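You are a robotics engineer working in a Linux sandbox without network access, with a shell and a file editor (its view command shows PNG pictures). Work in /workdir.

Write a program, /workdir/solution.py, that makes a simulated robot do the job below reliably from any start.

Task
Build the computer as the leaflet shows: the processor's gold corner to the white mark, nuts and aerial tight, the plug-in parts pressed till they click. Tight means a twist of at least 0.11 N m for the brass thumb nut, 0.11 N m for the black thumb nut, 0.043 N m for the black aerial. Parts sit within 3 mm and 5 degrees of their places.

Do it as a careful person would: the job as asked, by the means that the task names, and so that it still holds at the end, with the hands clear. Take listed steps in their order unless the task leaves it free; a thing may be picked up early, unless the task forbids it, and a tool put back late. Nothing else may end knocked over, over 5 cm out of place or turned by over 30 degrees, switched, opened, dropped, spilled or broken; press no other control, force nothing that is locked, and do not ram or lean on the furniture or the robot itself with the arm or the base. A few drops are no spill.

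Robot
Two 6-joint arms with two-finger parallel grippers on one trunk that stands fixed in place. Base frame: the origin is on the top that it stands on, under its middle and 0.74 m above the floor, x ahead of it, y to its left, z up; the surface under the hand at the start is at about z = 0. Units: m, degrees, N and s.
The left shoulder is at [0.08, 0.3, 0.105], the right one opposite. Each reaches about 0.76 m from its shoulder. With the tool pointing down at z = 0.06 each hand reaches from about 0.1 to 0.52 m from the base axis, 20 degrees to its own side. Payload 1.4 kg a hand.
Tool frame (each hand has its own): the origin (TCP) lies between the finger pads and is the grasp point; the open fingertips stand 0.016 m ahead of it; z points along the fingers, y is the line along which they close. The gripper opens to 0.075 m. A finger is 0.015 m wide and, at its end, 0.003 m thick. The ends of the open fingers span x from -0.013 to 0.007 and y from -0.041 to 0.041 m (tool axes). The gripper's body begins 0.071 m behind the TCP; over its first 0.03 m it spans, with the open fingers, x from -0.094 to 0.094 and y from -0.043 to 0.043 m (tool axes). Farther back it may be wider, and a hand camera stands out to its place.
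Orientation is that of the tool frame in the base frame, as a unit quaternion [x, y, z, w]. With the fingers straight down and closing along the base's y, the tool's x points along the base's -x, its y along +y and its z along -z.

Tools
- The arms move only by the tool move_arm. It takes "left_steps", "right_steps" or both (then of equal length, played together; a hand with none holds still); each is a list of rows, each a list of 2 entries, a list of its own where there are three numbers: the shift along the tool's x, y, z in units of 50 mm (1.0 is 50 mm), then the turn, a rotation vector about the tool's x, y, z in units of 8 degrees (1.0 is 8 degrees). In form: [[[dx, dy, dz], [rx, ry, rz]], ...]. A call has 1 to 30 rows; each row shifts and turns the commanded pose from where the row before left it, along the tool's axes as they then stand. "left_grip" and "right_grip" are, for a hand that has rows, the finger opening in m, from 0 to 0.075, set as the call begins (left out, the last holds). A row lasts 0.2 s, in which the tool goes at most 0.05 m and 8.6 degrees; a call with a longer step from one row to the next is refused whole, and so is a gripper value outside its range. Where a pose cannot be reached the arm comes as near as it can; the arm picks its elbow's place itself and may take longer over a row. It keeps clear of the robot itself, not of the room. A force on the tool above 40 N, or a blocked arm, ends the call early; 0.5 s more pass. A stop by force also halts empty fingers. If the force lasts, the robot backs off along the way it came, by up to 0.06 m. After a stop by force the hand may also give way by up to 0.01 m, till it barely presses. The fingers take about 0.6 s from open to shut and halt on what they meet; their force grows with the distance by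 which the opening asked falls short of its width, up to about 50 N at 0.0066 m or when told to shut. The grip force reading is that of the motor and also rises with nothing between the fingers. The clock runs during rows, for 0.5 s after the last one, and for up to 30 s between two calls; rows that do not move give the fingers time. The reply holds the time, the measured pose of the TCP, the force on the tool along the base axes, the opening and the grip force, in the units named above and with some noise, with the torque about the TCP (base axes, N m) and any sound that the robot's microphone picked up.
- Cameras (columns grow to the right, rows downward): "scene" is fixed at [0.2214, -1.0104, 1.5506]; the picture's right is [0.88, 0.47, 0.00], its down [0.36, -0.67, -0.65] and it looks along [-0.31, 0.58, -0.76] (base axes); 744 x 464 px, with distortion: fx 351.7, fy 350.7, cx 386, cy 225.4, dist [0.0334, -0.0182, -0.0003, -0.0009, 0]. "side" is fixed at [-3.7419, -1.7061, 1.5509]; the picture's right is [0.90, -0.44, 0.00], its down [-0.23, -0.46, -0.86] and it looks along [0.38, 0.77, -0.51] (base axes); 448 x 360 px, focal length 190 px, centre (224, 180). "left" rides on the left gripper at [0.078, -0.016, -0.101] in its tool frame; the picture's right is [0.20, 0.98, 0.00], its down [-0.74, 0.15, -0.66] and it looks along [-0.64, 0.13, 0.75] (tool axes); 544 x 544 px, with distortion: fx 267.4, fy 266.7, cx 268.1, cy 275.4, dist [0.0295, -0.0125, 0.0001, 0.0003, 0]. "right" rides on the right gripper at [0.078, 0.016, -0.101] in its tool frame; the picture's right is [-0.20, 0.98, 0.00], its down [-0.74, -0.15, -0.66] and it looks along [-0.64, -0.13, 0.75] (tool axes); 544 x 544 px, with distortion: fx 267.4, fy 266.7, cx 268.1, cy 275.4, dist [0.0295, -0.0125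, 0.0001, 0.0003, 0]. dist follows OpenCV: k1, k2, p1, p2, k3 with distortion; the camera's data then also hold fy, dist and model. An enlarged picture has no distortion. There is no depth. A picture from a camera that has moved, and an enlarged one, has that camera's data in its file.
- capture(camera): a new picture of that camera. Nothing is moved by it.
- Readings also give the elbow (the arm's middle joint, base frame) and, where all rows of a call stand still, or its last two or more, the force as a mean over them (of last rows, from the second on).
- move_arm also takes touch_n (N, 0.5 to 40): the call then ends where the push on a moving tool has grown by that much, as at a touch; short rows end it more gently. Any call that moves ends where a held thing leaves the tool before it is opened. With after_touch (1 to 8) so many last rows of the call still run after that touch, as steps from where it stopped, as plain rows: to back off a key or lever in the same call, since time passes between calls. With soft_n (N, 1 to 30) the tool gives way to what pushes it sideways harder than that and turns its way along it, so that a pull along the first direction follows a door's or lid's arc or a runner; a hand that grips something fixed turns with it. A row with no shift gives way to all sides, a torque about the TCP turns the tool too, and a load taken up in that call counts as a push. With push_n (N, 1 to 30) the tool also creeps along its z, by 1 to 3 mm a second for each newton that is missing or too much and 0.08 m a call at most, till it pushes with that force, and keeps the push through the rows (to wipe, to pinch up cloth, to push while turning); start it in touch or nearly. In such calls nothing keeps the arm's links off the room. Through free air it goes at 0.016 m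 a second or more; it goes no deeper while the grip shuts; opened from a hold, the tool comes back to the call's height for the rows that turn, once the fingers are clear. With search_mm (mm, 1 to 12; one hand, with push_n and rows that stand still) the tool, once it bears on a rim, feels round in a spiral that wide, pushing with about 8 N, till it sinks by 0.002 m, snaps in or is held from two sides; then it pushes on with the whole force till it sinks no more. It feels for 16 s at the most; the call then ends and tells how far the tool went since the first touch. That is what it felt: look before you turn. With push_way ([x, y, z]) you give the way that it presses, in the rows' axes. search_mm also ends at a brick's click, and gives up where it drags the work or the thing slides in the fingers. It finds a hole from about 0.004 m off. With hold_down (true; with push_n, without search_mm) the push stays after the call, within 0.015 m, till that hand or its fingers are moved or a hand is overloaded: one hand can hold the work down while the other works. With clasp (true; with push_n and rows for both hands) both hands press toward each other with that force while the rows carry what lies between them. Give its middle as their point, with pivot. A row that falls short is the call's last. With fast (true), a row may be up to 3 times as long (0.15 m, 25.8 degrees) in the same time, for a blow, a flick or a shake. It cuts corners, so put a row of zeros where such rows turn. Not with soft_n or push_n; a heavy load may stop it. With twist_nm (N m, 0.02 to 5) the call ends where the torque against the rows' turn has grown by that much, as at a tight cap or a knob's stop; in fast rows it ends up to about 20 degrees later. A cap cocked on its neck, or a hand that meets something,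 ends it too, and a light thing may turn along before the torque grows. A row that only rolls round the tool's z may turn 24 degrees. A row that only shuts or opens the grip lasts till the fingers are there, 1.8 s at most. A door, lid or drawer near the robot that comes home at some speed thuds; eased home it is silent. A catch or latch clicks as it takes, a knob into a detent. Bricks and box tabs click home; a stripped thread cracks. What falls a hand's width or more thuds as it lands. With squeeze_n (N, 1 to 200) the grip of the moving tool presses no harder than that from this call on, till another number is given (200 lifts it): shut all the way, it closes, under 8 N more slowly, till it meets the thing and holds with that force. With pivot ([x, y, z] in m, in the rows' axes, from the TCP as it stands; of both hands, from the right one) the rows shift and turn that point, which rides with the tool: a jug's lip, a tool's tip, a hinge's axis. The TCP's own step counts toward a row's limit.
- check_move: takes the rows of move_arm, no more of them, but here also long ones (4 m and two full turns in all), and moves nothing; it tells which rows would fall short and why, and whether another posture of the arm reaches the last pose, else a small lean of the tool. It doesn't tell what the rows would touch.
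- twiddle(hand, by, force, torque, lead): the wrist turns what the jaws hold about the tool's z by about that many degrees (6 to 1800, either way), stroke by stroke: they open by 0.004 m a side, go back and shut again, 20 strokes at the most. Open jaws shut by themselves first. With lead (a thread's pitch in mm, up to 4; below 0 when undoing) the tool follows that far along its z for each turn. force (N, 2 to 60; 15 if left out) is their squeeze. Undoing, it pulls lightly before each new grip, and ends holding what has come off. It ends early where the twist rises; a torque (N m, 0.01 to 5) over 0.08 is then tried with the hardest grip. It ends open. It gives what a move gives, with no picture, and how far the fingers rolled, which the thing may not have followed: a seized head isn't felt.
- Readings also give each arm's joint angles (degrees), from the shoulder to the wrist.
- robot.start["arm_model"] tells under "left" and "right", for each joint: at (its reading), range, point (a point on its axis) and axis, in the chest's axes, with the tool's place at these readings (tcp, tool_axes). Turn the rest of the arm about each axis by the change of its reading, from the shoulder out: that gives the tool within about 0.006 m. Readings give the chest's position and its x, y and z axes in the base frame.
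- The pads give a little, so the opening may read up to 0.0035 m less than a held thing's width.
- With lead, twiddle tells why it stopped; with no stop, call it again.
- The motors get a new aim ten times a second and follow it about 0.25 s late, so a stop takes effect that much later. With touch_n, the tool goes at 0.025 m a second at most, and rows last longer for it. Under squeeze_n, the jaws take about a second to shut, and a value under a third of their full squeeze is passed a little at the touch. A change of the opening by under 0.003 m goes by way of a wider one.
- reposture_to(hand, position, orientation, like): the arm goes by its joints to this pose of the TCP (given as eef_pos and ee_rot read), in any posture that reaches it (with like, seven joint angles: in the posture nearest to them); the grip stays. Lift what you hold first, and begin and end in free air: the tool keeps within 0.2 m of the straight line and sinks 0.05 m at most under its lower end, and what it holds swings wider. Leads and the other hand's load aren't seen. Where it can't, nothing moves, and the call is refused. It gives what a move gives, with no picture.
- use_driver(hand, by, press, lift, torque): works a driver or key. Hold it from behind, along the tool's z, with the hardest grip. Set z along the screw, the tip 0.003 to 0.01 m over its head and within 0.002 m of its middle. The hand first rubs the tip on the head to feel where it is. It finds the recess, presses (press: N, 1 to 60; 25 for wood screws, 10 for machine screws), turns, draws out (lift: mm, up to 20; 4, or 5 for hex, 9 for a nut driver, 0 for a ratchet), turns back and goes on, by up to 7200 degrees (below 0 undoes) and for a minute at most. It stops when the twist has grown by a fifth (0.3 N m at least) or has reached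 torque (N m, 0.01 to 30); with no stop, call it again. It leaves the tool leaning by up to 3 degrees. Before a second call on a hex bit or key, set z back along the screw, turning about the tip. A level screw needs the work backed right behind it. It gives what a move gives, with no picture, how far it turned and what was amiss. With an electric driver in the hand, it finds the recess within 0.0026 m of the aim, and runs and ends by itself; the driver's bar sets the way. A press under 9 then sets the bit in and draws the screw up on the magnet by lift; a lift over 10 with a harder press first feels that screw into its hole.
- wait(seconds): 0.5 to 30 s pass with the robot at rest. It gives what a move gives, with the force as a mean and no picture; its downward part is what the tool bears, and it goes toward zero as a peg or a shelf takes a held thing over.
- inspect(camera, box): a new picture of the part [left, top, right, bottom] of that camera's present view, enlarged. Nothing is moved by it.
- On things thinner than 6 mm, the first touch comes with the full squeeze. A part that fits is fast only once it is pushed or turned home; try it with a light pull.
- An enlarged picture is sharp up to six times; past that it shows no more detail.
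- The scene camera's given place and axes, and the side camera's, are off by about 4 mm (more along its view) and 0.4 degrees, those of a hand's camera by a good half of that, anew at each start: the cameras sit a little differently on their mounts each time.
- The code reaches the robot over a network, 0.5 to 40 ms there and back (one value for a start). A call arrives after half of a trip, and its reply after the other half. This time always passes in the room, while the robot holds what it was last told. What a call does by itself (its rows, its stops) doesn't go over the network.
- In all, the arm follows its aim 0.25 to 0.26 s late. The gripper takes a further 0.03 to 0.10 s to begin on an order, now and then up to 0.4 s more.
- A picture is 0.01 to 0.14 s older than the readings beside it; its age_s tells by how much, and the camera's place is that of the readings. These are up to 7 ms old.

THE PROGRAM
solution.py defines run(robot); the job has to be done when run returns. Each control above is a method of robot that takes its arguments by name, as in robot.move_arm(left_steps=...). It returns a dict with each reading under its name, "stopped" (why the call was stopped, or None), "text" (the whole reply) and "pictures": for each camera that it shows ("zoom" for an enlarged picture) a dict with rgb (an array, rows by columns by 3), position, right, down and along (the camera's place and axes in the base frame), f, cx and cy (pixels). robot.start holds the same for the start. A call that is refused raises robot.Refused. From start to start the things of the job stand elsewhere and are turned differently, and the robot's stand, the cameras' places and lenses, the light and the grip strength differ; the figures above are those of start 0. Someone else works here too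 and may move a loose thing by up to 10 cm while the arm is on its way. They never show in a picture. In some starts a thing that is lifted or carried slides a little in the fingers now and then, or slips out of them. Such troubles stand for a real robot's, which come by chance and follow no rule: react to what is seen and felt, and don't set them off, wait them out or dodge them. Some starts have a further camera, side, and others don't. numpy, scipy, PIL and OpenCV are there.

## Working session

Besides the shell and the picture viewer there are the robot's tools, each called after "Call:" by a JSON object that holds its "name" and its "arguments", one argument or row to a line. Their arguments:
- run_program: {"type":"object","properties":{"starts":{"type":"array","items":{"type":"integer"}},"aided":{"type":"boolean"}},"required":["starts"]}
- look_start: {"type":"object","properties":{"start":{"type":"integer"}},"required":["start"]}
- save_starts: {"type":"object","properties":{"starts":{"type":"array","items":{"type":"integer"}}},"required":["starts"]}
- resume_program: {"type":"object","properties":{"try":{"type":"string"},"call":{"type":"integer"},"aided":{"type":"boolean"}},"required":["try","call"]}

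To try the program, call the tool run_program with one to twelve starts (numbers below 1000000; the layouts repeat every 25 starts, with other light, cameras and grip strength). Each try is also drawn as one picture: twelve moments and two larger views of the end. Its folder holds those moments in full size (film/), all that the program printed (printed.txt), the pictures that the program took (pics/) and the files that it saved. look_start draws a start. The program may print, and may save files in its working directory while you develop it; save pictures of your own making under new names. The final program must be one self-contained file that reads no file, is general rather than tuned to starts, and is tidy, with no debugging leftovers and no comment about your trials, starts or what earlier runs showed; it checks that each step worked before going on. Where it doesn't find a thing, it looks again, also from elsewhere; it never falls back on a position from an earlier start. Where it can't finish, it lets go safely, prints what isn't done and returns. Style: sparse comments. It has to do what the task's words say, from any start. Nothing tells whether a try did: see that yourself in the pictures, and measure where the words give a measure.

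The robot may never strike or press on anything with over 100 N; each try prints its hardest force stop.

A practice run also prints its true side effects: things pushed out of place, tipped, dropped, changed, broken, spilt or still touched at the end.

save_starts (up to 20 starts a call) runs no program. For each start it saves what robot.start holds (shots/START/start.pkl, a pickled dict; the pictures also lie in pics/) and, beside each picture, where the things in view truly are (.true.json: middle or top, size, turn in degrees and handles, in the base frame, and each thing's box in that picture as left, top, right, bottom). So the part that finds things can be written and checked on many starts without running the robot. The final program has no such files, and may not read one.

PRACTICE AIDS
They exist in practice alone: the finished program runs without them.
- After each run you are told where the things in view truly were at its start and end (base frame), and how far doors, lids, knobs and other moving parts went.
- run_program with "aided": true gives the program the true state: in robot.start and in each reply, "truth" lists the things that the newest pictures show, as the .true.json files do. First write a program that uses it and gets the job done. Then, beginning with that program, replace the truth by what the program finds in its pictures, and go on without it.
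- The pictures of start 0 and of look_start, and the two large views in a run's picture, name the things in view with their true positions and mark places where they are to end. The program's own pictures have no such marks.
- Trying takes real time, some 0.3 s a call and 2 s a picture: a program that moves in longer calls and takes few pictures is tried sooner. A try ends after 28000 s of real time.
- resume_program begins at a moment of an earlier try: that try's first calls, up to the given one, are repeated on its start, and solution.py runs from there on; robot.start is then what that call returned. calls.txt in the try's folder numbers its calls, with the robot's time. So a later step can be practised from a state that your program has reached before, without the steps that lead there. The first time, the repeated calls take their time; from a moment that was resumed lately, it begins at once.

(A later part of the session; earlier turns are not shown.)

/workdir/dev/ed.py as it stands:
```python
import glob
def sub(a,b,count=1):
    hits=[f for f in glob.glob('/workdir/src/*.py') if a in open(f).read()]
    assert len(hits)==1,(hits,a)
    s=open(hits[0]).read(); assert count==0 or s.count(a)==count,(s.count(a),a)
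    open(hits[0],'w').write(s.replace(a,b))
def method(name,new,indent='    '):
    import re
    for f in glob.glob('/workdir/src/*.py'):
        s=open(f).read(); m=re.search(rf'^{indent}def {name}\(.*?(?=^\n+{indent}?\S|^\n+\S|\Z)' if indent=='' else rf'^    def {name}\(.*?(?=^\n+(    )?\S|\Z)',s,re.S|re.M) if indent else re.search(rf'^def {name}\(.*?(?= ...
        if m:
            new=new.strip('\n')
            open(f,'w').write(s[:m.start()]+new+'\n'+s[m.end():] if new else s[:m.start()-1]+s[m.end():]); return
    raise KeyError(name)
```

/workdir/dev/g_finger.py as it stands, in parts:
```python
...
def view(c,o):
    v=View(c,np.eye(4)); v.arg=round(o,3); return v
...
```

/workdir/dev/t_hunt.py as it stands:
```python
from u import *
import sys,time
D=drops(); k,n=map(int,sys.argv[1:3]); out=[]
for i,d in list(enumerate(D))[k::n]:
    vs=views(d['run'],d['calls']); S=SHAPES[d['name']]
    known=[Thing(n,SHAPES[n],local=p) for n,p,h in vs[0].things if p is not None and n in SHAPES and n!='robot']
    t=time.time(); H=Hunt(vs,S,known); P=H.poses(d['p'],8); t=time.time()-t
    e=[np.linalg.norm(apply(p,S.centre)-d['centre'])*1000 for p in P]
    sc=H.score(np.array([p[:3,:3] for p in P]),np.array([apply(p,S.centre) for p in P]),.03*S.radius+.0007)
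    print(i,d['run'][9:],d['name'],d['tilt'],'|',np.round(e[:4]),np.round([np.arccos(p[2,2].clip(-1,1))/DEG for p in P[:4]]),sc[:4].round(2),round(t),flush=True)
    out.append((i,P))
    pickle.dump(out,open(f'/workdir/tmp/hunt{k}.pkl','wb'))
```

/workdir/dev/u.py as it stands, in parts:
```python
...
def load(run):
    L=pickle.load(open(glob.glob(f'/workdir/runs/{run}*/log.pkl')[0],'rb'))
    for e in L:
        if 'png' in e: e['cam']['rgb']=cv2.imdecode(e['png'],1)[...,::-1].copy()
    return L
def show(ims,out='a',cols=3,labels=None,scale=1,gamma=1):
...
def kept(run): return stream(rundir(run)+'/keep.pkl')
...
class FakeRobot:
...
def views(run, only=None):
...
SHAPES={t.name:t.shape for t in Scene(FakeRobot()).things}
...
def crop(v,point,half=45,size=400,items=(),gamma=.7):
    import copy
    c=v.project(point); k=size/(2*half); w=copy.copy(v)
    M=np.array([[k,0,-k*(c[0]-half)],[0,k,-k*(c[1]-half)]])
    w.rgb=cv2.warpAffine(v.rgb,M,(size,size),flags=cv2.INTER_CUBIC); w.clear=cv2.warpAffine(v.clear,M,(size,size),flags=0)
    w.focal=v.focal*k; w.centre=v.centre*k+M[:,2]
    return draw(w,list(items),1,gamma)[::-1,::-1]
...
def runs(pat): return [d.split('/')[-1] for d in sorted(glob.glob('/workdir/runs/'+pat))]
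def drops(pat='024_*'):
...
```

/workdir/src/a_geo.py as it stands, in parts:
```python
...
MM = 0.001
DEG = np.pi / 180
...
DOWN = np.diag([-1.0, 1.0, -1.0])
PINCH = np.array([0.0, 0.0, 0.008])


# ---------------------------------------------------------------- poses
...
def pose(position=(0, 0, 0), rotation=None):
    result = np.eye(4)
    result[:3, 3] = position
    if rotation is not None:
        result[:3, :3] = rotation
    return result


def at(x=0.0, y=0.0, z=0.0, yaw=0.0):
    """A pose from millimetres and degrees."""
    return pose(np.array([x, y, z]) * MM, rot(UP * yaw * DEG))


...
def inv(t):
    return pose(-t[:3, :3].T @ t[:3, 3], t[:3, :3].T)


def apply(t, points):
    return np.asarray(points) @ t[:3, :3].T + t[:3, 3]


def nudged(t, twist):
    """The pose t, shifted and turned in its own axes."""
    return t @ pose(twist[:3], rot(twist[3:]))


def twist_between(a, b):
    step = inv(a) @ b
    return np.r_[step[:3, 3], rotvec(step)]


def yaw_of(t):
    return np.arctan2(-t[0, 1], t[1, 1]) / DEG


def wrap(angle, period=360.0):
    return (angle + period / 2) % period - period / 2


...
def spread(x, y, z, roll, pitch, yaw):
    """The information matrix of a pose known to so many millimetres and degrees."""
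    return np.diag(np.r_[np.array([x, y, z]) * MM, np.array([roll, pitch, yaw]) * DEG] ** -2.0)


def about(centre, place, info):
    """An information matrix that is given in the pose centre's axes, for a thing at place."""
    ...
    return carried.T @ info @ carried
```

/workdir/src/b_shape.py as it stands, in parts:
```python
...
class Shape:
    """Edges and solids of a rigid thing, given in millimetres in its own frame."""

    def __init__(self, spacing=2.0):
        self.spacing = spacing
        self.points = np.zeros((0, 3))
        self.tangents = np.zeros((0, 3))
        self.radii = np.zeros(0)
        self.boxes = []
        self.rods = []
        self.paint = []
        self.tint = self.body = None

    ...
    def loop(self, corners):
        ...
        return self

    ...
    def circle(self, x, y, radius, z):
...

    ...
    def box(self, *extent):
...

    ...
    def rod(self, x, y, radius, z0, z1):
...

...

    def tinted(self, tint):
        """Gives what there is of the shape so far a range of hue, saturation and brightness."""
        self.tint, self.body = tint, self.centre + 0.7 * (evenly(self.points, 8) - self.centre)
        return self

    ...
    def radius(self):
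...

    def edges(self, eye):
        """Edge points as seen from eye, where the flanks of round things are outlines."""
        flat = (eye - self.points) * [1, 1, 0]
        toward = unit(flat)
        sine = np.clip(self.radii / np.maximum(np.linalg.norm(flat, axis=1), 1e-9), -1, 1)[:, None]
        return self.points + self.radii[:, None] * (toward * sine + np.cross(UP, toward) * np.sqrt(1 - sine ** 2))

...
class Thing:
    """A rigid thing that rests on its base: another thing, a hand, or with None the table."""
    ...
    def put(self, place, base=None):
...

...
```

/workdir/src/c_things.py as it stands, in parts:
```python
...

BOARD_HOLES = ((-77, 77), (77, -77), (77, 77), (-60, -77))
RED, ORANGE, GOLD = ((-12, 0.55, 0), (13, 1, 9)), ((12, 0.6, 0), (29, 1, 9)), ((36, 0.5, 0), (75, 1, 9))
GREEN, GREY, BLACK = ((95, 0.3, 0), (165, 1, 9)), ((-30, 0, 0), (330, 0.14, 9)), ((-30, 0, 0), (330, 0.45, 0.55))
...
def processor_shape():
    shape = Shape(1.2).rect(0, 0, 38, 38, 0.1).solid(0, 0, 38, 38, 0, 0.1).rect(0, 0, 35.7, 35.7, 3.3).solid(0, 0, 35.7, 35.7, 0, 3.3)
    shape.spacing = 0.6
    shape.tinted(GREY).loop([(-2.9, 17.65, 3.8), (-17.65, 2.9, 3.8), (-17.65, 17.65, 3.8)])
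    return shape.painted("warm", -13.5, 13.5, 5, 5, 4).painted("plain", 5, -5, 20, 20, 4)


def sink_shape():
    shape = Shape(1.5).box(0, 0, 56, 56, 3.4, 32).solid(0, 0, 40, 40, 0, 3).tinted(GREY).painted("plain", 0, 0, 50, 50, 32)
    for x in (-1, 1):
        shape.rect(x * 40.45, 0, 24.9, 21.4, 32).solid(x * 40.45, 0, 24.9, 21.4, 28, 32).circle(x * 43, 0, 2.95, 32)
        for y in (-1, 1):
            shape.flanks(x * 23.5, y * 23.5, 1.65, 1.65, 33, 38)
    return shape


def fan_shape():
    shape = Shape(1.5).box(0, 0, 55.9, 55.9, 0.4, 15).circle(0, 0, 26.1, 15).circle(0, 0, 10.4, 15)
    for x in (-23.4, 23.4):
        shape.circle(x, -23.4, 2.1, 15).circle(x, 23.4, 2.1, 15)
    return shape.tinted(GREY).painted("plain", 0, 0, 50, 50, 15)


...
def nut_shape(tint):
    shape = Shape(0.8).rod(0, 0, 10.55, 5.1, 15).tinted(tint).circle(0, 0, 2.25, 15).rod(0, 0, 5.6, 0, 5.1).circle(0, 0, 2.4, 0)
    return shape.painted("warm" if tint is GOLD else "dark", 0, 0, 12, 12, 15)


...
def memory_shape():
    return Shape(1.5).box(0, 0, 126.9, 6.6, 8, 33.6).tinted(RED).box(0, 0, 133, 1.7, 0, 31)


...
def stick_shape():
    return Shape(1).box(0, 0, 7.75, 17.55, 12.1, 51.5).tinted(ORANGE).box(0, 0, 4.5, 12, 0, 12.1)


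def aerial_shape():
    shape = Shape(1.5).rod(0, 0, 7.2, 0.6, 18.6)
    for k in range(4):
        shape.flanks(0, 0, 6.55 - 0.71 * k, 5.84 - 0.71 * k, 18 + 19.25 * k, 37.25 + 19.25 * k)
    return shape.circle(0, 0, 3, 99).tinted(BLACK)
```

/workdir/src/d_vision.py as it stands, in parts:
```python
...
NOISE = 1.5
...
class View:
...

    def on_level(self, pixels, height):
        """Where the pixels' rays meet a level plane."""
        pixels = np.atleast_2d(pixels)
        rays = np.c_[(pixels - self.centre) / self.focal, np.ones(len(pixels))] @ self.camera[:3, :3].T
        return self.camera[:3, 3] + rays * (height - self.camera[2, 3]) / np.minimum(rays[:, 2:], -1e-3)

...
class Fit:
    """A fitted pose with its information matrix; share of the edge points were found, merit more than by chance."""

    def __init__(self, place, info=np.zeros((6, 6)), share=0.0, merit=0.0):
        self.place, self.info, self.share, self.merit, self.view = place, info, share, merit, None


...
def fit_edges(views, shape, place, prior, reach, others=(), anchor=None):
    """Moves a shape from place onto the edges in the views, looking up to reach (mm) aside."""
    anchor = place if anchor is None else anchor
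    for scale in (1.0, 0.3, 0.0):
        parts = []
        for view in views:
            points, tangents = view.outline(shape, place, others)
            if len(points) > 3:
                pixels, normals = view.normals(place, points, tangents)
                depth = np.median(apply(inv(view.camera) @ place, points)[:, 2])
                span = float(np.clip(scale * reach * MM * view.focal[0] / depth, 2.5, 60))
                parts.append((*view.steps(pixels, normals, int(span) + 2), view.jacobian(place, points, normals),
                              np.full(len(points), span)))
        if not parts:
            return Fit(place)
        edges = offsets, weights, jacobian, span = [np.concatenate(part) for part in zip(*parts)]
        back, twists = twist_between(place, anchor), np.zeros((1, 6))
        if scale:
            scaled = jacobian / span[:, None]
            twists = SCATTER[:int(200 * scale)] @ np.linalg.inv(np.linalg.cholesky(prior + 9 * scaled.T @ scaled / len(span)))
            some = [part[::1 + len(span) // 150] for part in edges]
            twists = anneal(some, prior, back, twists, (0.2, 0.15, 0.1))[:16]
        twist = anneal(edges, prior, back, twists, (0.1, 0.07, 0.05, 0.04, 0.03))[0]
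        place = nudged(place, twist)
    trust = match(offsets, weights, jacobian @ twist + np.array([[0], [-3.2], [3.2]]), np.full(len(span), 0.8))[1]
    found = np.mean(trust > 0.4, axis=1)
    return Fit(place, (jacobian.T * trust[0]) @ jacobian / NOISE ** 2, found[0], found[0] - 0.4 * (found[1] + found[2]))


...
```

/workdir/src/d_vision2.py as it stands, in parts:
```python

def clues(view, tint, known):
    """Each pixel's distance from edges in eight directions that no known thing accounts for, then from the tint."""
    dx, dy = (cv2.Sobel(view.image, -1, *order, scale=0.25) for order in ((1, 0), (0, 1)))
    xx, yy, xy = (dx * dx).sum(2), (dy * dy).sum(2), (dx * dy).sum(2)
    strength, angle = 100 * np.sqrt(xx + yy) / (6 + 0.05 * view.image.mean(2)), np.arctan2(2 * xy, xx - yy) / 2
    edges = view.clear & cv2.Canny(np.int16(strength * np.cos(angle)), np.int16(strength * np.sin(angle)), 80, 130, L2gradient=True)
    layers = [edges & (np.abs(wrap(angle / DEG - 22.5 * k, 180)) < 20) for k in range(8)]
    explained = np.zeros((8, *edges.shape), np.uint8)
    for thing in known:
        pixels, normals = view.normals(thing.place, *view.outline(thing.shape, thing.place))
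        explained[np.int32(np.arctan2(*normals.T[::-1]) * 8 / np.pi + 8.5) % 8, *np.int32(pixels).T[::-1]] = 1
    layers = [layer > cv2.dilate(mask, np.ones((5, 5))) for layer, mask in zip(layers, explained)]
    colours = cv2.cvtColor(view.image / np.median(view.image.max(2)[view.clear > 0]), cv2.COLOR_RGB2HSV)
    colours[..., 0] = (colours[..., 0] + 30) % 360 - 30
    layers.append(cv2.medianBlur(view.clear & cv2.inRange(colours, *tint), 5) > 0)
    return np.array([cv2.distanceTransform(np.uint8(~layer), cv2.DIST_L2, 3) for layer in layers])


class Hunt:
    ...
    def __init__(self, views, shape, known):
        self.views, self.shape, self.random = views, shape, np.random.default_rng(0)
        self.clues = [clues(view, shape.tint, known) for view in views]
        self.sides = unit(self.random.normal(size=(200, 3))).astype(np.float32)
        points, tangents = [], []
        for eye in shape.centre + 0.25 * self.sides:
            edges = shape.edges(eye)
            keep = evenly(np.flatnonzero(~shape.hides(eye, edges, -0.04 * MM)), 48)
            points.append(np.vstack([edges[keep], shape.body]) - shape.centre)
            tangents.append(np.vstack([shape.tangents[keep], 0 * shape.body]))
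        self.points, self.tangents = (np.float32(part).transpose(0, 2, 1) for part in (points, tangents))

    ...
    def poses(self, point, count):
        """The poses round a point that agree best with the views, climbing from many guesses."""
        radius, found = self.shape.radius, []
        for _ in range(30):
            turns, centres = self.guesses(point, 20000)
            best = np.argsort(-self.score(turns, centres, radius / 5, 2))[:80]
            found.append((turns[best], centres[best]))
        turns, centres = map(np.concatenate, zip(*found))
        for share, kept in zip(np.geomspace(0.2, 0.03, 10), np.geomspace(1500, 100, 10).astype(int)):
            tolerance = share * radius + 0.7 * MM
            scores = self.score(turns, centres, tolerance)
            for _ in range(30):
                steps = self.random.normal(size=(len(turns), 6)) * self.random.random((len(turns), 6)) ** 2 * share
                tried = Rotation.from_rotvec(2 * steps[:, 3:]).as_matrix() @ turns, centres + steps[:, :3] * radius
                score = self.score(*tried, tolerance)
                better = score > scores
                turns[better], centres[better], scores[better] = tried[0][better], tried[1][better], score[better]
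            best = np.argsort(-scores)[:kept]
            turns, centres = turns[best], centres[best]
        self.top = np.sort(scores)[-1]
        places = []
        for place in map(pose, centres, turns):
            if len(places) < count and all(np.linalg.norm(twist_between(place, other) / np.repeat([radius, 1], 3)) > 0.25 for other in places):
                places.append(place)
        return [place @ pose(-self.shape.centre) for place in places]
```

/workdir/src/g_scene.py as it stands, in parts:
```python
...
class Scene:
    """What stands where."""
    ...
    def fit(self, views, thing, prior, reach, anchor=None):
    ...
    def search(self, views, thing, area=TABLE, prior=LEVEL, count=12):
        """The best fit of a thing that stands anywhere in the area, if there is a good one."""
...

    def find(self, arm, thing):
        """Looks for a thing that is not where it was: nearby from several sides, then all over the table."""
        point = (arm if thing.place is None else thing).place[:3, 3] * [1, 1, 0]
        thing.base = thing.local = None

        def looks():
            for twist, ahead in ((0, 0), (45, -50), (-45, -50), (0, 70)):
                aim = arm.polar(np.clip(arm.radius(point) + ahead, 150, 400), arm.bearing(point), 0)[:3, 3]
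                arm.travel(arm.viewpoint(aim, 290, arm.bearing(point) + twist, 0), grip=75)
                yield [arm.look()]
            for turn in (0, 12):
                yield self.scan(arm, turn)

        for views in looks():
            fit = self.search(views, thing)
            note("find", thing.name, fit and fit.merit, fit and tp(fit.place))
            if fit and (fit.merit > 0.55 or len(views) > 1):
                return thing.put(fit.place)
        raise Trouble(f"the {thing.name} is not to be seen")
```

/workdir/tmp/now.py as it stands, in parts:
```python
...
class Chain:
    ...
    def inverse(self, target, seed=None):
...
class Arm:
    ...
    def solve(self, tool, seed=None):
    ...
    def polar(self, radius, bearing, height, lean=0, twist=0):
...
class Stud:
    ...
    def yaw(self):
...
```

```bash
cd /workdir && ./py <<'E'
D=drops()
for n in sorted({d['name'] for d in D}):
    print(n,[(i,d['tilt'],tuple((d['centre']*1000).astype(int).tolist()),int(np.linalg.norm((d['centre']-d['p'])[:2])*1000)) for i,d in enumerate(D) if d['name']==n])
pickle.dump(D,open('tmp/drops.pkl','wb'))
E
for r in 020_start33 020_start38 020_start6 022_start11 022_start34; do echo $r; grep -A12 -m1 "slipped" runs/$r/log.txt | grep -v settle | cut -c1-160; done; grep -c "=====" runs/020*/log.txt
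```

```text
aerial [(2, 0, (419, -283, 58), 1), (9, 92, (377, -519, 5), 138), (15, 92, (431, -438, 5), 96), (21, 97, (317, -306, 10), 91), (27, 36, (382, -358, 54), 26), (47, 99, (426, -311, 19), 58), (54, 0, (459, -128, 50), 1), (62, 0, (339, -363, 58), 2)]
black nut [(4, 180, (377, -325, 16), 22), (11, 0, (293, -369, 8), 0), (16, 180, (263, -243, 8), 85), (29, 23, (424, -230, 25), 0), (36, 0, (304, -425, 8), 1), (42, 0, (312, -207, 8), 2), (49, 0, (429, -395, 8), 1), (57, 53, (415, -298, 17), 27), (63, 90, (456, -310, 18), 7)]
boot stick [(26, 90, (483, -78, 4), 34), (33, 110, (339, -277, 13), 23), (40, 90, (475, -128, 4), 127), (53, 90, (434, -224, 12), 27)]
brass nut [(3, 90, (224, -302, 10), 13), (10, 0, (221, -293, 8), 0), (22, 90, (117, -224, 10), 262), (28, 0, (292, -415, 8), 1), (35, 90, (382, -219, 18), 12), (41, 0, (233, -234, 8), 4), (48, 17, (419, -234, 25), 1), (56, 0, (234, -364, 8), 2)]
disk [(1, 66, (366, -187, 52), 27), (7, 90, (436, -96, 26), 111), (13, 0, (345, -129, 71), 1), (20, 38, (429, -360, 60), 31), (25, 29, (458, -288, 71), 21), (46, 90, (410, -326, 43), 60), (52, 116, (450, -369, 53), 86), (60, 19, (377, -174, 58), 7)]
fan [(5, 0, (263, 231, 8), 12), (12, 0, (229, 394, 8), 2), (23, 0, (292, 293, 8), 1), (30, 177, (376, 174, 15), 42), (44, 180, (297, 206, 8), 71), (50, 12, (333, 274, 22), 1), (65, 7, (343, 269, 12), 3)]
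heat sink [(6, 0, (269, 350, 20), 44), (17, 0, (230, 219, 20), 2), (31, 27, (276, 102, 47), 2), (38, 0, (203, 170, 20), 4), (51, 0, (250, 221, 20), 0), (58, 0, (276, 222, 20), 1)]
memory stick [(0, 90, (404, -99, 25), 17), (19, 89, (435, -110, 24), 16), (34, 0, (435, -210, 25), 2), (45, 103, (408, -160, 7), 52), (55, 90, (387, -95, 25), 20)]
network card [(8, 125, (323, -160, 24), 127), (14, 128, (359, -277, 33), 78), (32, 91, (386, -175, 33), 25), (39, 90, (444, -239, 35), 25), (61, 87, (380, -146, 19), 96)]
processor [(18, 0, (319, 463, 18), 3), (24, 0, (387, 292, 8), 13), (37, 0, (338, 462, 18), 6), (43, 0, (456, 457, 18), 8), (59, 180, (377, 269, 8), 30), (64, 0, (356, 396, 2), 60)]
020_start33
[326] RETRY the power supply slipped out of the fingers
[332] find power supply 0.66 (131.96 -138.76 -1.39 -0.26 0.35 75.95)
[333] choose power supply 1.15 (0 0 34 0 0 0) [30.0, 17.5] (70 -8 130 56 90 -9)
[336] spot power supply 0.84 0.62 (-0.15 -0.23 -1.9 -0.04 0.24 0.11)
[343] shut 54.9 (-0.33 -0.07 0.17 -0.07 -0.07 -0.25)
[349] base 0.57 0.44 (-0.33 0.03 0.69 0.11 -0.05 0.13)
020_start38
[90] RETRY the main board slipped out of the fingers
[96] find main board 0.72 (449.08 234.05 23.93 -0.22 -0.11 -5.58)
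[97] choose main board 4.28 (72 8 14 0 0 -90) [8.2, 18.4] (13 49 53 79 88 -82)
[100] spot main board 0.95 0.79 (1.15 1.42 0.42 0.06 -0.44 -0.14)
[106] shut 23.7 (-0.1 0.3 1.37 0.65 -0.03 -0.1)
[111] base 0.73 0.7 (-1.27 1.56 1.86 0.22 -0.28 0)
[111] held 0.77 (-0.75 0.25 0.15 0.35 -0.13 0.07) 0.77 (-0.86 0.24 0.63 0.62 -0.18 0.12)
020_start6
[590] RETRY the power supply slipped out of the fingers
[596] find power supply 0.74 (256.57 -324.19 -1.54 -0.67 0.44 19.13)
[597] choose power supply 1.19 (0 0 34 0 -8 0) [21.8, 16.6] (-5 -9 132 53 86 -23)
[600] spot power supply 0.98 0.81 (0.61 0.45 -0.78 -0.01 0.34 0.47)
[607] shut 54.8 (-0.29 0.51 -0.29 0.16 0.1 -0.12)
[613] base 0.75 0.75 (-0.56 -0.42 0.97 0.41 0.1 0.08)
022_start11
[90] RETRY the main board slipped out of the fingers
[96] find main board 0.71 (416.98 272.24 23.98 -0.17 -0.05 -9.36)
[97] choose main board 2.72 (72 8 14 0 0 -90) [8.7, 18.4] (11 36 76 70 91 -89)
[100] spot main board 0.96 0.77 (-0.1 2.14 0.28 0.25 -0.16 -0.03)
[109] shut 23.8 (0.35 0.24 0.29 0.14 -0.39 0.02)
022_start34
[579] RETRY the black nut slipped out of the fingers
[580] >> move_arm 874.1 stopped in row 1 (right hand): the held thing left the tool; the commanded pose is now the measured one stopped in row 1 (right hand): t
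[583] arcs [None, (127, -13), (127, -23), (137, -23), (137, -23)]
[587] find black nut 0.54 (244.26 -334.58 -0.79 0 -0.07 0)
[590] find black nut 0.57 (235.5 -339.39 -2.08 0.02 0.08 0)
[591] choose black nut 0.87 (0 0 14.5 7.85 -18.96 44.53) [30.0] (-17 -21 145 50 73 -61)
[594] spot black nut 0.27 0.16 (13.35 2.59 -1.13 0 0.01 0)
[598] find black nut 0.42 (247.79 -335.33 -1.92 -0.01 -0.02 0)
[601] find black nut 0.6 (233.76 -340.36 -0.61 0 0.05 0)
[602] choose black nut 0.87 (0 0 14.5 7.85 -18.96 44.53) [30.0] (-18 -22 145 50 73 -61)
[605] spot black nut 0.12 0.05 (5.31 6.8 0.09 0 0 0)
[609] find black nut 0.51 (242.93 -334.94 1.39 -0.11 -0.06 0)
[612] find black nut 0.6 (234.12 -340.39 -1.01 -0.01 0.06 0)
runs/020_start0/log.txt:3
runs/020_start11/log.txt:4
runs/020_start2/log.txt:6
runs/020_start26/log.txt:6
runs/020_start29/log.txt:6
runs/020_start3/log.txt:7
runs/020_start33/log.txt:6
runs/020_start34/log.txt:6
runs/020_start37/log.txt:6
runs/020_start38/log.txt:6
runs/020_start6/log.txt:8
runs/020_start7/log.txt:8Traceback (most recent call last):
  File "/workdir/dev/_tmp8155.py", line 5, in <module>
    pickle.dump(D,open('tmp/drops.pkl','wb'))
                  ~~~~^^^^^^^^^^^^^^^^^^^^^^
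FileNotFoundError: [Errno 2] No such file or directory: 'tmp/drops.pkl'
```

```bash
cd /workdir && ./py <<'E'
D=drops(); pickle.dump(D,open('/workdir/tmp/drops.pkl','wb'))
ims=[];lab=[]
for i,k in ((0,0),(19,0),(55,1),(7,0),(7,2),(7,3),(46,0),(52,1),(44,0),(40,0),(26,0),(16,0)):
    d=D[i]; v=views(d['run'],d['calls'][k:k+1])[0]; S=SHAPES[d['name']]
    ims.append(crop(v,d['centre'],half=max(25,S.radius*267/np.linalg.norm(v.camera[:3,3]-d['centre'])*1.35),size=380)); lab.append(f"{i} {d['name']}")
show(ims,cols=4,labels=lab)
E
grep -h choose runs/022_start4[48]/log.txt | cut -c1-110
```

```text
[73] choose main board 2.05 (72 8 14 0 0 -90) [30.0, 18.4] (9 39 71 71 90 -80)
[115] choose brass nut 0.67 (0 0 14.5 5.5 -13.27 44.77) [25.0] (1 -24 146 49 80 -42)
[193] choose brass nut 1.27 (0 0 14.5 -6.28 -6.28 -89.84) [24.4] (-14 -34 150 63 97 76)
[290] choose processor 3.33 (0 0 7.7 0 0 0) [30.0, 2.1] (-27 32 84 64 91 100)
[333] choose heat sink 1.31 (0 0 23 -37.42 0 176.07) [30.0] (71 8 127 67 95 -11)
[361] choose heat sink 0.99 (0 0 23 12.56 0 179.56) [30.0, 22.7] (20 -8 133 47 90 2)
[413] choose black nut 1.21 (0 0 14.5 20.39 -20.39 88.31) [30.0] (10 -19 144 52 64 -78)
[541] choose black nut 0.89 (0 0 14.5 -18.3 -14.04 -103.8) [30.0] (-32 -24 146 53 109 73)
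[676] choose power supply 1.14 (0 0 34 0 -8 0) [30.0, 16.6] (66 -17 137 56 83 -42)
[718] choose fan 2.1 (0 0 10.5 -6.28 -6.28 -89.84) [30.0, 4.2] (-8 -9 137 45 91 2)
[758] choose memory stick 3.75 (0 0 29 0 -8 0) [2.2, 10.8] (11 26 90 58 92 22)
[797] choose memory stick 5.49 (0 0 29 0 -16 0) [1.2, 8.4] (7 16 103 47 94 18)
[837] choose disk 1.45 (0 0 70 0 -20 0) [17.1, 30.0] (-4 13 99 51 92 7)
[883] choose disk 1.57 (0 0 70 0 -20 0) [30.0, 13.7] (-4 22 87 53 91 6)
[928] choose network card 2.02 (-4.05 0 50 7.85 -7.85 89.75) [7.9, 13.4] (0 11 106 62 80 -80)
[989] choose boot stick 3.03 (0 0 42 0 -36 0) [15.7, 16.0] (6 -17 139 25 99 14)
[1043] choose aerial 1.54 (0 0 72 4.19 -31.82 14.61) [30.0] (-9 -17 130 38 82 -11)
[76] choose main board 1.3 (72 8 14 0 0 -90) [30.0, 18.4] (7 32 80 64 89 -72)
[119] choose brass nut 0.46 (0 0 14.5 -6.28 -6.28 -89.84) [30.0] (-52 -22 145 50 94 39)
[218] choose brass nut 0.49 (0 0 14.5 -5.24 -6.82 -74.87) [30.0] (-31 -29 148 54 94 45)
[315] choose processor 3.15 (0 0 7.7 0 -4 0) [30.0, 2.1] (-28 29 88 56 93 47)
[379] choose processor 7.8 (0 0 7.7 0 -4 0) [0.9, 2.1] (34 19 100 51 89 34)
[418] choose heat sink 0.96 (0 0 23 0 -8 0) [30.0, 22.7] (50 -29 146 52 83 -48)
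[463] choose black nut 1.71 (0 0 14.5 -16.74 -28.99 -58.37) [17.5] (20 -9 138 44 119 80)
[575] choose black nut 0.51 (0 0 14.5 5.24 -6.82 74.87) [24.4] (0 -5 132 51 81 -74)
[696] choose power supply 1.08 (0 0 34 0 -8 0) [30.0, 16.6] (68 -21 139 55 83 -34)
[738] choose fan 1.98 (0 0 10.5 0 0 90) [30.0, 4.6] (-34 7 121 48 90 54)
[784] choose memory stick 3.58 (0 0 29 0 -8 0) [2.2, 10.8] (8 22 96 53 88 5)
[825] choose memory stick 5.45 (0 0 29 0 -16 0) [1.2, 8.4] (3 14 106 43 88 -1)
[867] choose disk 1.43 (0 0 70 0 -20 0) [17.1, 30.0] (-8 16 95 49 84 -10)
[915] choose disk 1.58 (0 0 70 0 -20 0) [30.0, 13.7] (-6 25 83 52 84 -9)
[960] choose network card 1.99 (-4.05 0 50 7.85 -7.85 89.75) [7.9, 13.1] (-7 13 102 63 78 -100)
[1010] choose boot stick 2.92 (0 0 42 0 -36 0) [15.7, 16.0] (-9 -16 138 22 80 -10)
[1057] choose aerial 1.54 (0 0 72 -4.19 -31.82 -14.61) [30.0] (-16 -12 126 33 86 -3)
```

View /workdir/tmp/a.png

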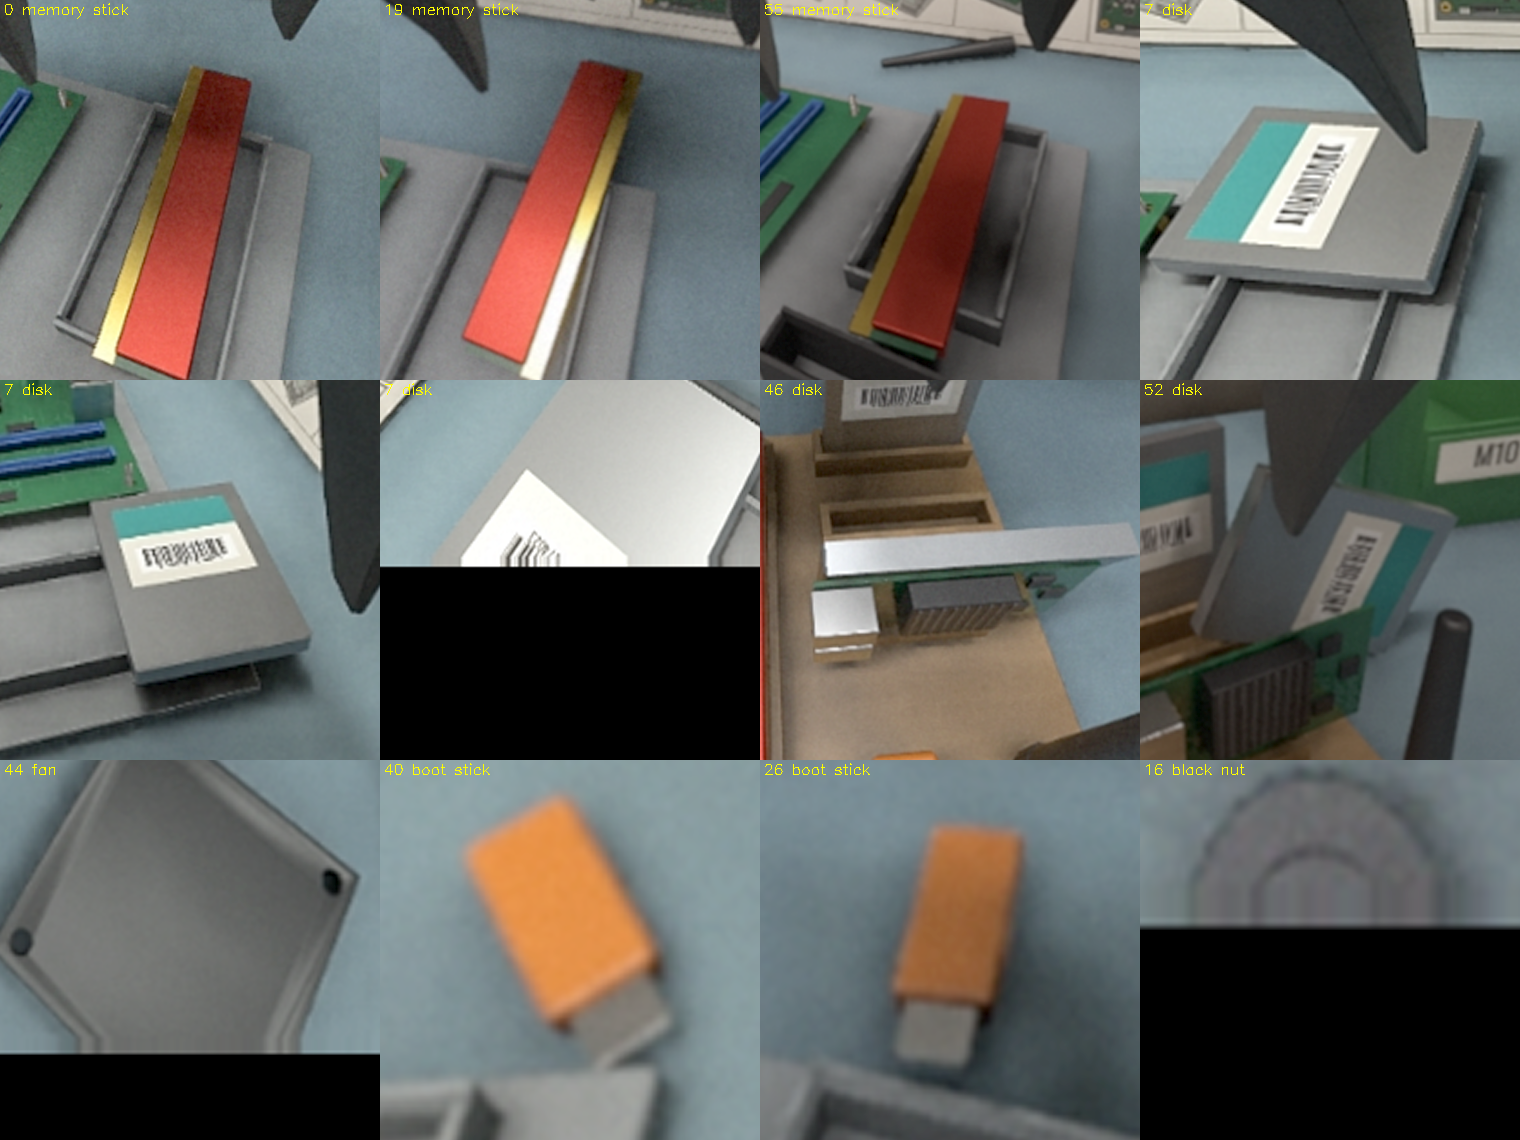

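```bash
cd /workdir && cp -r src src_bak_0310 && cat py && ./py <<'E'
from ed import *
sub('.rod(0, 0, 5.6, 0, 5.1).circle(0, 0, 2.4, 0)','.rod(0, 0, 6, 0, 5.1).circle(0, 0, 2.25, 0)')
sub('''    for x in (-23.4, 23.4):
        shape.circle(x, -23.4, 2.1, 15).circle(x, 23.4, 2.1, 15)
''','''    for x, y, z in itertools.product((-23.4, 23.4), (-23.4, 23.4), (0.4, 15)):
        shape.circle(x, y, 2.1, z)
''')
sub('shape.tinted(GREY).loop([(-2.9','shape.tinted(GREY, GREEN).loop([(-2.9')
sub('''    def tinted(self, tint):
        """Gives what there is of the shape so far a range of hue, saturation and brightness."""
        self.tint, self.body = tint, self.centre''','''    def tinted(self, *tints):
        """Gives what there is of the shape so far its ranges of hue, saturation and brightness."""
        self.tints, self.body = tints, self.centre''')
sub('self.tint = self.body = None','self.tints = self.body = None')
sub('def clues(view, tint, known):','def clues(view, tints, known):')
sub('then from the tint."""','then from the tints."""')
sub('cv2.medianBlur(view.clear & cv2.inRange(colours, *tint), 5)','cv2.medianBlur(view.clear & np.max([cv2.inRange(colours, *tint) for tint in tints], 0), 5)')
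sub('clues(view, shape.tint, known)','clues(view, shape.tints, known)')
sub('''        self.top = np.sort(scores)[-1]
''','')
method('on_level','')
sub('''    def edges(self, eye):''','''    def lookalikes(self):
        """The turns about the centre that leave the shape's extent as it is."""
        size = np.ptp(self.points, axis=0)
        return [pose(self.centre, turn) @ pose(-self.centre) for turn in QUARTER_TURNS if np.allclose(np.abs(turn) @ size, size, rtol=0.1)]

    def edges(self, eye):''')
sub('''PINCH = np.array([0.0, 0.0, 0.008])
''','''PINCH = np.array([0.0, 0.0, 0.008])
QUARTER_TURNS = Rotation.create_group("O").as_matrix()
''')
sub('''    """A fitted pose with its information matrix; share of the edge points were found, merit more than by chance."""

    def __init__(self, place, info=np.zeros((6, 6)), share=0.0, merit=0.0):
        self.place, self.info, self.share, self.merit, self.view = place, info, share, merit, None''','''    """A fitted pose with its information matrix; of count edge points, share were found, merit more than by chance."""

    def __init__(self, place, info=np.zeros((6, 6)), count=0, share=0.0, merit=0.0):
        self.place, self.info, self.count, self.share, self.merit, self.view = place, info, count, share, merit, None''')
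sub('jacobian / NOISE ** 2, found[0], found[0]','jacobian / NOISE ** 2, len(span), found[0], found[0]')
E
sed -i 's/^D=drops();/D=pickle.load(open("\/workdir\/tmp\/drops.pkl","rb"));/' dev/t_hunt.py; cd dev; (OMP_NUM_THREADS=1 python t_hunt.py 0 2 > ../tmp/h0.txt 2>&1 &) ; OMP_NUM_THREADS=1 python t_hunt.py 1 2 > ../tmp/h1.txt 2>&1; sleep 20; tail -n2 ../tmp/h0.txt ../tmp/h1.txt
```

```text
#!/bin/bash
# run stdin with dev utils loaded
cd /workdir/dev; (echo "from u import *"; cat) > /workdir/dev/_tmp$$.py; python /workdir/dev/_tmp$$.py "$@"; rm /workdir/dev/_tmp$$.py
==> ../tmp/h0.txt <==
62 8 aerial 0 | [1. 2. 1. 2.] [0. 1. 0. 1.] [0.85 0.84 0.84 0.83] 8
64 8 processor 0 | [5. 4. 5. 3.] [178. 177. 178. 172.] [0.79 0.78 0.77 0.77] 7

==> ../tmp/h1.txt <==
63 8 black nut 90 | [137. 136. 140.   5.] [90. 92. 90. 40.] [0.34 0.33 0.32 0.31] 8
65 8 fan 7 | [3. 3. 3. 3.] [8. 6. 5. 5.] [0.75 0.73 0.73 0.72] 9
```

```bash
cd /workdir && cat > dev/t_ident.py <<'E'
from u import *
import sys,time
D=pickle.load(open("/workdir/tmp/drops.pkl","rb")); k=int(sys.argv[1])
sc=Scene(FakeRobot())
for i,P in pickle.load(open(f'/workdir/tmp/hunt{k}.pkl','rb')):
    if len(sys.argv)>2 and str(i) not in sys.argv[2:]: continue
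    d=D[i]; vs=views(d['run'],d['calls']); S=SHAPES[d['name']]
    sc.things[:]=[Thing(n,SHAPES[n],local=p) for n,p,h in vs[0].things if p is not None and n in SHAPES and n!='robot']
    th=Thing(d['name'],S); t=time.time()
    R=sc.identify(vs,th,P[:4]); 
    f=lambda r:f"{np.linalg.norm(apply(r.place,S.centre)-d['centre'])*1000:.0f}mm {np.arccos(r.place[2,2].clip(-1,1))/DEG:.0f}deg m{r.merit:.2f} n{r.count}"
    ok=lambda r:np.linalg.norm(apply(r.place,S.centre)-d['centre'])<.012 and abs(np.arccos(r.place[2,2].clip(-1,1))/DEG-d['tilt'])<8
    other=next((r for r in R if ok(r)!=ok(R[0])),None)
    print(i,d['name'][:7],d['tilt'],'OK' if ok(R[0]) else 'BAD',f(R[0]),'|',other and f(other),round(time.time()-t),flush=True)
E
./py <<'E'
from ed import *
sub('''    def find(self, arm, thing):''','''    def refine(self, views, thing, place):
        """Fits a thing to each view by itself, as no camera's pose is exact, and merges the fits."""
        lever = thing.shape.radius / MM * DEG
        thing.put(place)
        for reach in (2.5 + 4 * lever, 2.5, 2):
            prior = about(pose(thing.shape.centre), np.eye(4), spread(*[reach] * 3, *[reach / lever] * 3))
            fits = [self.fit([view], thing, prior, reach) for view in views]
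            weights = [np.linalg.inv(np.linalg.inv(fit.info + prior) + np.linalg.inv(prior) / 8) for fit in fits]
            pull = sum(weight @ twist_between(thing.place, fit.place) for weight, fit in zip(weights, fits))
            thing.put(nudged(thing.place, np.linalg.solve(sum(weights), pull)))
        fits = [self.fit([view], thing, spread(1, 1, 1, 0.4, 0.4, 0.4), 2) for view in views]
        count = sum(fit.count for fit in fits)
        return Fit(thing.place, count=count, merit=sum(fit.merit * fit.count for fit in fits) / (count + 10))

    def identify(self, views, thing, places):
        """The fits of a thing at the places and of their look-alikes, the best first."""
        fits = []
        for place, turn in itertools.product(places, thing.shape.lookalikes()):
            if not any(thing.shape.coincides(place @ turn, fit.place) for fit in fits):
                fits.append(self.refine(views, thing, place @ turn))
        return sorted(fits, key=lambda fit: (0.25 - fit.merit) * fit.count)

    def find(self, arm, thing):''')
sub('''    def edges(self, eye):''','''    def coincides(self, a, b):
        """Whether the shape is much the same at the poses a and b."""
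        step = twist_between(a @ pose(self.centre), b @ at(yaw=self.twin(inv(a) @ b)) @ pose(self.centre))
        return np.linalg.norm(step / np.repeat([self.radius, 1], 3)) < 0.25

    def twin(self, place):
        """The yaw that brings the shape nearest to the axes of the place's frame and leaves it as it looks."""
        return wrap(yaw_of(place), self.period) - yaw_of(place)

    def edges(self, eye):''')
sub('''    def __init__(self, spacing=2.0):
        self.spacing = spacing
''','''    def __init__(self, spacing, period=360):
        self.spacing, self.period = spacing, period
''')
sub('''    """Edges and solids of a rigid thing, given in millimetres in its own frame."""''','''    """Edges and solids of a rigid thing, given in millimetres in its own frame; it repeats every period degrees of yaw."""''')
sub('Shape(1.5).box(0, 0, 56, 56, 3.4, 32)','Shape(1.5, 180).box(0, 0, 56, 56, 3.4, 32)')
sub('Shape(1.5).box(0, 0, 55.9','Shape(1.5, 90).box(0, 0, 55.9')
sub('Shape(0.8).rod','Shape(0.8, ROUND).rod')
sub('Shape(1.5).box(0, 0, 126.9','Shape(1.5, 180).box(0, 0, 126.9')
sub('Shape(1).box(0, 0, 7.75','Shape(1, 180).box(0, 0, 7.75')
sub('Shape(1.5).rod(0, 0, 7.2','Shape(1.5, ROUND).rod(0, 0, 7.2')
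sub('''BOARD_HOLES = (''','''ROUND = 15
BOARD_HOLES = (''')
sub('''        for place in map(pose, centres, turns):
            if len(places) < count and all(np.linalg.norm(twist_between(place, other) / np.repeat([radius, 1], 3)) > 0.25 for other in places):
                places.append(place)
        return [place @ pose(-self.shape.centre) for place in places]''','''        for centre, turn in zip(centres, turns):
            place = pose(centre, turn) @ pose(-self.shape.centre)
            if len(places) < count and not any(self.shape.coincides(place, other) for other in places):
                places.append(place)
        return places''')
E
cd dev; (OMP_NUM_THREADS=1 python t_ident.py 0 > ../tmp/i0.txt 2>&1 &) ; OMP_NUM_THREADS=1 python t_ident.py 1 > ../tmp/i1.txt 2>&1; sleep 20; cat ../tmp/i[01].txt | sort -k2,2 -k1n
```

```text
2 aerial 0 OK 1mm 1deg m0.86 n589 | 2mm 175deg m0.38 n609 1
9 aerial 92 OK 3mm 91deg m0.69 n570 | None 1
15 aerial 92 OK 2mm 91deg m0.76 n711 | None 1
21 aerial 97 OK 1mm 96deg m0.73 n574 | 2mm 82deg m0.49 n496 1
27 aerial 36 OK 2mm 36deg m0.73 n682 | 1mm 139deg m0.36 n689 1
47 aerial 99 BAD 41mm 14deg m0.44 n441 | None 3
54 aerial 0 OK 1mm 0deg m0.86 n685 | 2mm 177deg m0.31 n681 1
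62 aerial 0 OK 3mm 1deg m0.88 n633 | 4mm 176deg m0.42 n662 1
4 black n 180 OK 2mm 178deg m0.65 n964 | 2mm 4deg m0.72 n629 9
11 black n 0 OK 3mm 5deg m0.80 n661 | 7mm 176deg m0.50 n991 9
16 black n 180 OK 1mm 179deg m0.66 n797 | 2mm 8deg m0.66 n484 7
29 black n 23 OK 1mm 16deg m0.66 n578 | 5mm 163deg m0.41 n885 8
36 black n 0 OK 2mm 7deg m0.79 n660 | 6mm 174deg m0.47 n993 7
42 black n 0 OK 1mm 5deg m0.78 n661 | 5mm 175deg m0.49 n992 8
49 black n 0 OK 4mm 7deg m0.75 n661 | 7mm 172deg m0.46 n994 12
57 black n 53 BAD 2mm 7deg m0.57 n474 | None 7
63 black n 90 BAD 138mm 91deg m0.54 n647 | None 7
26 boot st 90 OK 5mm 88deg m0.73 n1052 | None 2
33 boot st 110 OK 2mm 109deg m0.71 n908 | 3mm 78deg m0.45 n823 1
40 boot st 90 OK 2mm 89deg m0.71 n744 | 17mm 81deg m0.65 n692 2
53 boot st 90 OK 2mm 84deg m0.73 n636 | None 4
3 brass n 90 OK 2mm 91deg m0.74 n778 | None 7
10 brass n 0 OK 4mm 3deg m0.84 n661 | 1mm 175deg m0.52 n991 9
22 brass n 90 BAD 205mm 168deg m0.66 n240 | None 5
28 brass n 0 OK 3mm 7deg m0.82 n661 | 2mm 173deg m0.48 n989 6
35 brass n 90 OK 1mm 93deg m0.71 n677 | None 2
41 brass n 0 OK 5mm 8deg m0.83 n660 | 3mm 174deg m0.51 n991 1
48 brass n 17 OK 1mm 17deg m0.82 n601 | 5mm 164deg m0.50 n919 7
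56 brass n 0 OK 5mm 5deg m0.78 n660 | 0mm 178deg m0.49 n993 6
1 disk 66 OK 1mm 66deg m0.79 n1384 | 1mm 114deg m0.76 n1123 7
7 disk 90 BAD 145mm 93deg m0.62 n1360 | None 8
13 disk 0 OK 1mm 0deg m0.83 n1334 | 1mm 180deg m0.78 n941 7
20 disk 38 OK 2mm 39deg m0.86 n1262 | 2mm 142deg m0.83 n866 2
25 disk 29 OK 2mm 29deg m0.86 n1336 | 2mm 151deg m0.79 n823 5
46 disk 90 BAD 322mm 95deg m0.47 n1072 | None 6
52 disk 116 OK 1mm 116deg m0.73 n1338 | 1mm 64deg m0.56 n1390 6
60 disk 19 OK 2mm 19deg m0.83 n1483 | 2mm 161deg m0.62 n1483 6
5 fan 0 OK 3mm 0deg m0.64 n1716 | 3mm 179deg m0.65 n1109 2
12 fan 0 OK 3mm 0deg m0.64 n1761 | 3mm 179deg m0.65 n1109 1
23 fan 0 OK 2mm 1deg m0.64 n1762 | 2mm 179deg m0.67 n1154 1
30 fan 177 OK 1mm 177deg m0.62 n1200 | 1mm 3deg m0.41 n1808 1
44 fan 180 OK 7mm 179deg m0.76 n914 | 7mm 0deg m0.48 n1494 1
50 fan 12 OK 2mm 12deg m0.59 n1714 | 2mm 169deg m0.55 n1106 1
65 fan 7 OK 3mm 7deg m0.59 n1710 | 3mm 174deg m0.57 n1154 1
6 heat si 0 OK 4mm 1deg m0.70 n1579 | 10mm 179deg m0.56 n1112 1
17 heat si 0 OK 5mm 2deg m0.60 n1615 | 11mm 177deg m0.42 n1145 1
31 heat si 27 OK 2mm 27deg m0.59 n1602 | 9mm 153deg m0.47 n1003 1
38 heat si 0 OK 5mm 1deg m0.63 n1615 | 10mm 176deg m0.44 n1117 1
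51 heat si 0 OK 3mm 2deg m0.62 n1709 | 12mm 175deg m0.43 n1144 1
58 heat si 0 OK 4mm 1deg m0.65 n1565 | 10mm 178deg m0.54 n1026 1
0 memory  90 OK 2mm 90deg m0.78 n1808 | None 1
19 memory  89 OK 2mm 88deg m0.74 n1761 | 1mm 99deg m0.56 n1734 1
34 memory  0 BAD 6mm 14deg m0.69 n1143 | None 1
45 memory  103 OK 1mm 102deg m0.87 n1693 | 2mm 79deg m0.63 n1688 2
55 memory  90 OK 3mm 91deg m0.81 n1692 | 2mm 98deg m0.66 n1779 1
8 network 125 OK 1mm 124deg m0.69 n902 | 28mm 119deg m0.45 n939 8
14 network 128 OK 1mm 128deg m0.76 n936 | 7mm 62deg m0.38 n1085 2
32 network 91 OK 2mm 91deg m0.91 n1176 | 14mm 92deg m0.47 n1924 2
39 network 90 OK 2mm 90deg m0.85 n1236 | 15mm 91deg m0.34 n1917 2
61 network 87 BAD 220mm 157deg m0.55 n1118 | None 7
18 process 0 OK 4mm 1deg m0.69 n1201 | 2mm 171deg m0.65 n665 3
24 process 0 OK 4mm 1deg m0.76 n1233 | 11mm 178deg m0.78 n618 3
37 process 0 OK 7mm 1deg m0.67 n1202 | 13mm 178deg m0.73 n556 8
43 process 0 OK 10mm 4deg m0.62 n1171 | 12mm 177deg m0.56 n617 2
59 process 180 BAD 8mm 5deg m0.71 n1263 | 4mm 178deg m0.84 n565 8
64 process 0 OK 5mm 2deg m0.80 n1225 | 10mm 178deg m0.77 n583 5
```

```bash
cd /workdir && grep -h ">> move_arm" runs/02*/log.txt | grep -v "left the tool" | cut -d' ' -f5- | sed 's/[0-9.]\+/N/g' | cut -c1-260 | sort | uniq -c | sort -rn | head; ./py <<'E'
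import re
for r in runs('02[34]*'):
    K=[k for k in kept(r) if k['tag']=='self']
    if K: break
print(r,len(K))
sc=Scene(FakeRobot()); arm=sc.right
print(K[20]['out'][0][1][:600])
for k in K:
    rs,text=k['out'][0]
    m=re.search(r'rows? (\d+)[^;.]*?would meet ([^;.]*)',text)
    if k['twist'] in (-80,-40,0,40,80) and k['lean'] in (-44,-28,-10,0,20):
        n=int(m[1])-2 if m else len(rs)-1
        T=arm.polar(rs[n],k['bearing'],14.5,k['lean'],k['twist']); q=arm.chain.inverse(T)
        print(k['lean'],k['twist'],rs[n],(q/DEG).round()[1:4],round(arm.radius(apply(T,[0,0,-.15]))),round(arm.radius(apply(T,[-.08,0,-.1]))),m and m[2][:30],end=' || ' if k['twist']<80 else '\n')
E
```

```text
   1286 None stops so far: N, the hardest at N N
     63 None heard: snap
     21 None heard: thud
     15 None right hand out of reach, approached as far as the arm can: row N (row N: the arm can't take that pose from this posture; short by N m and N degrees)
     13 None heard: snap | stops so far: N, the hardest at N N
      5 None right hand out of reach, approached as far as the arm can: row N (row N: the arm would meet the robot's body; short by N m and N degrees)
      2 stopped in row N (right hand): the force on the tool passed its limit at N N (the readings are from after the stop); the commanded pose is now the measured one stops so far: N, the hardest at N N | stopped in row N (right hand): the force on the tool passed it
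      1 None left hand out of reach, approached as far as the arm can: row N (row N: the arm would meet the robot's body; short by N m and N degrees)
023_start1 98
right hand would fall short: row 20, 21, 22, 23, 24, 25, 26 (row 20: the arm would meet the robot's body; short by 0.008 m and 0.0 degrees; no clear posture reaches the last pose from here)
-44 -80 62 [ 11. 145.  66.] 135 156 the robot's body || -44 -40 56 [ 16. 139.  69.] 157 179 the robot's body || -44 0 74 [ 20. 132.  71.] 184 207 the robot's body || -44 40 86 [ 20. 133.  71.] 184 206 the robot's body || -44 80 116 [ 16. 138.  65.] 173 191 the robot's body
-28 -80 86 [ -7. 148.  63.] 123 160 the robot's body || -28 -40 62 [ -3. 144.  66.] 128 173 the robot's body || -28 0 104 [  8. 133.  67.] 178 225 the robot's body || -28 40 110 [  7. 135.  65.] 174 217 the robot's body || -28 80 116 [ -2. 143.  61.] 148 182 the robot's body
-10 -80 104 [-24. 150.  61.] 112 154 the robot's body || -10 -40 80 [-21. 148.  62.] 103 167 the robot's body || -10 0 140 [ -4. 135.  59.] 167 238 the robot's body || -10 40 134 [ -8. 139.  58.] 156 218 the robot's body || -10 80 110 [-23. 149.  60.] 118 159 the robot's body
0 -80 110 [-31. 151.  61.] 110 147 the robot's body || 0 -40 92 [-30. 150.  60.] 92 162 the robot's body || 0 0 164 [ -9. 137.  52.] 164 244 the robot's body || 0 40 134 [-19. 144.  55.] 134 202 the robot's body || 0 80 110 [-31. 151.  61.] 110 147 the robot's body
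20 -80 116 [-35. 151.  64.] 119 128 the robot's body || 20 -40 116 [-45. 155.  56.] 82 147 the robot's body || 20 0 50 [-73. 158.  75.] 4 88 the robot's body || 20 40 140 [-37. 152.  50.] 105 171 the robot's body || 20 80 110 [-37. 152.  65.] 114 123 the robot's body
```

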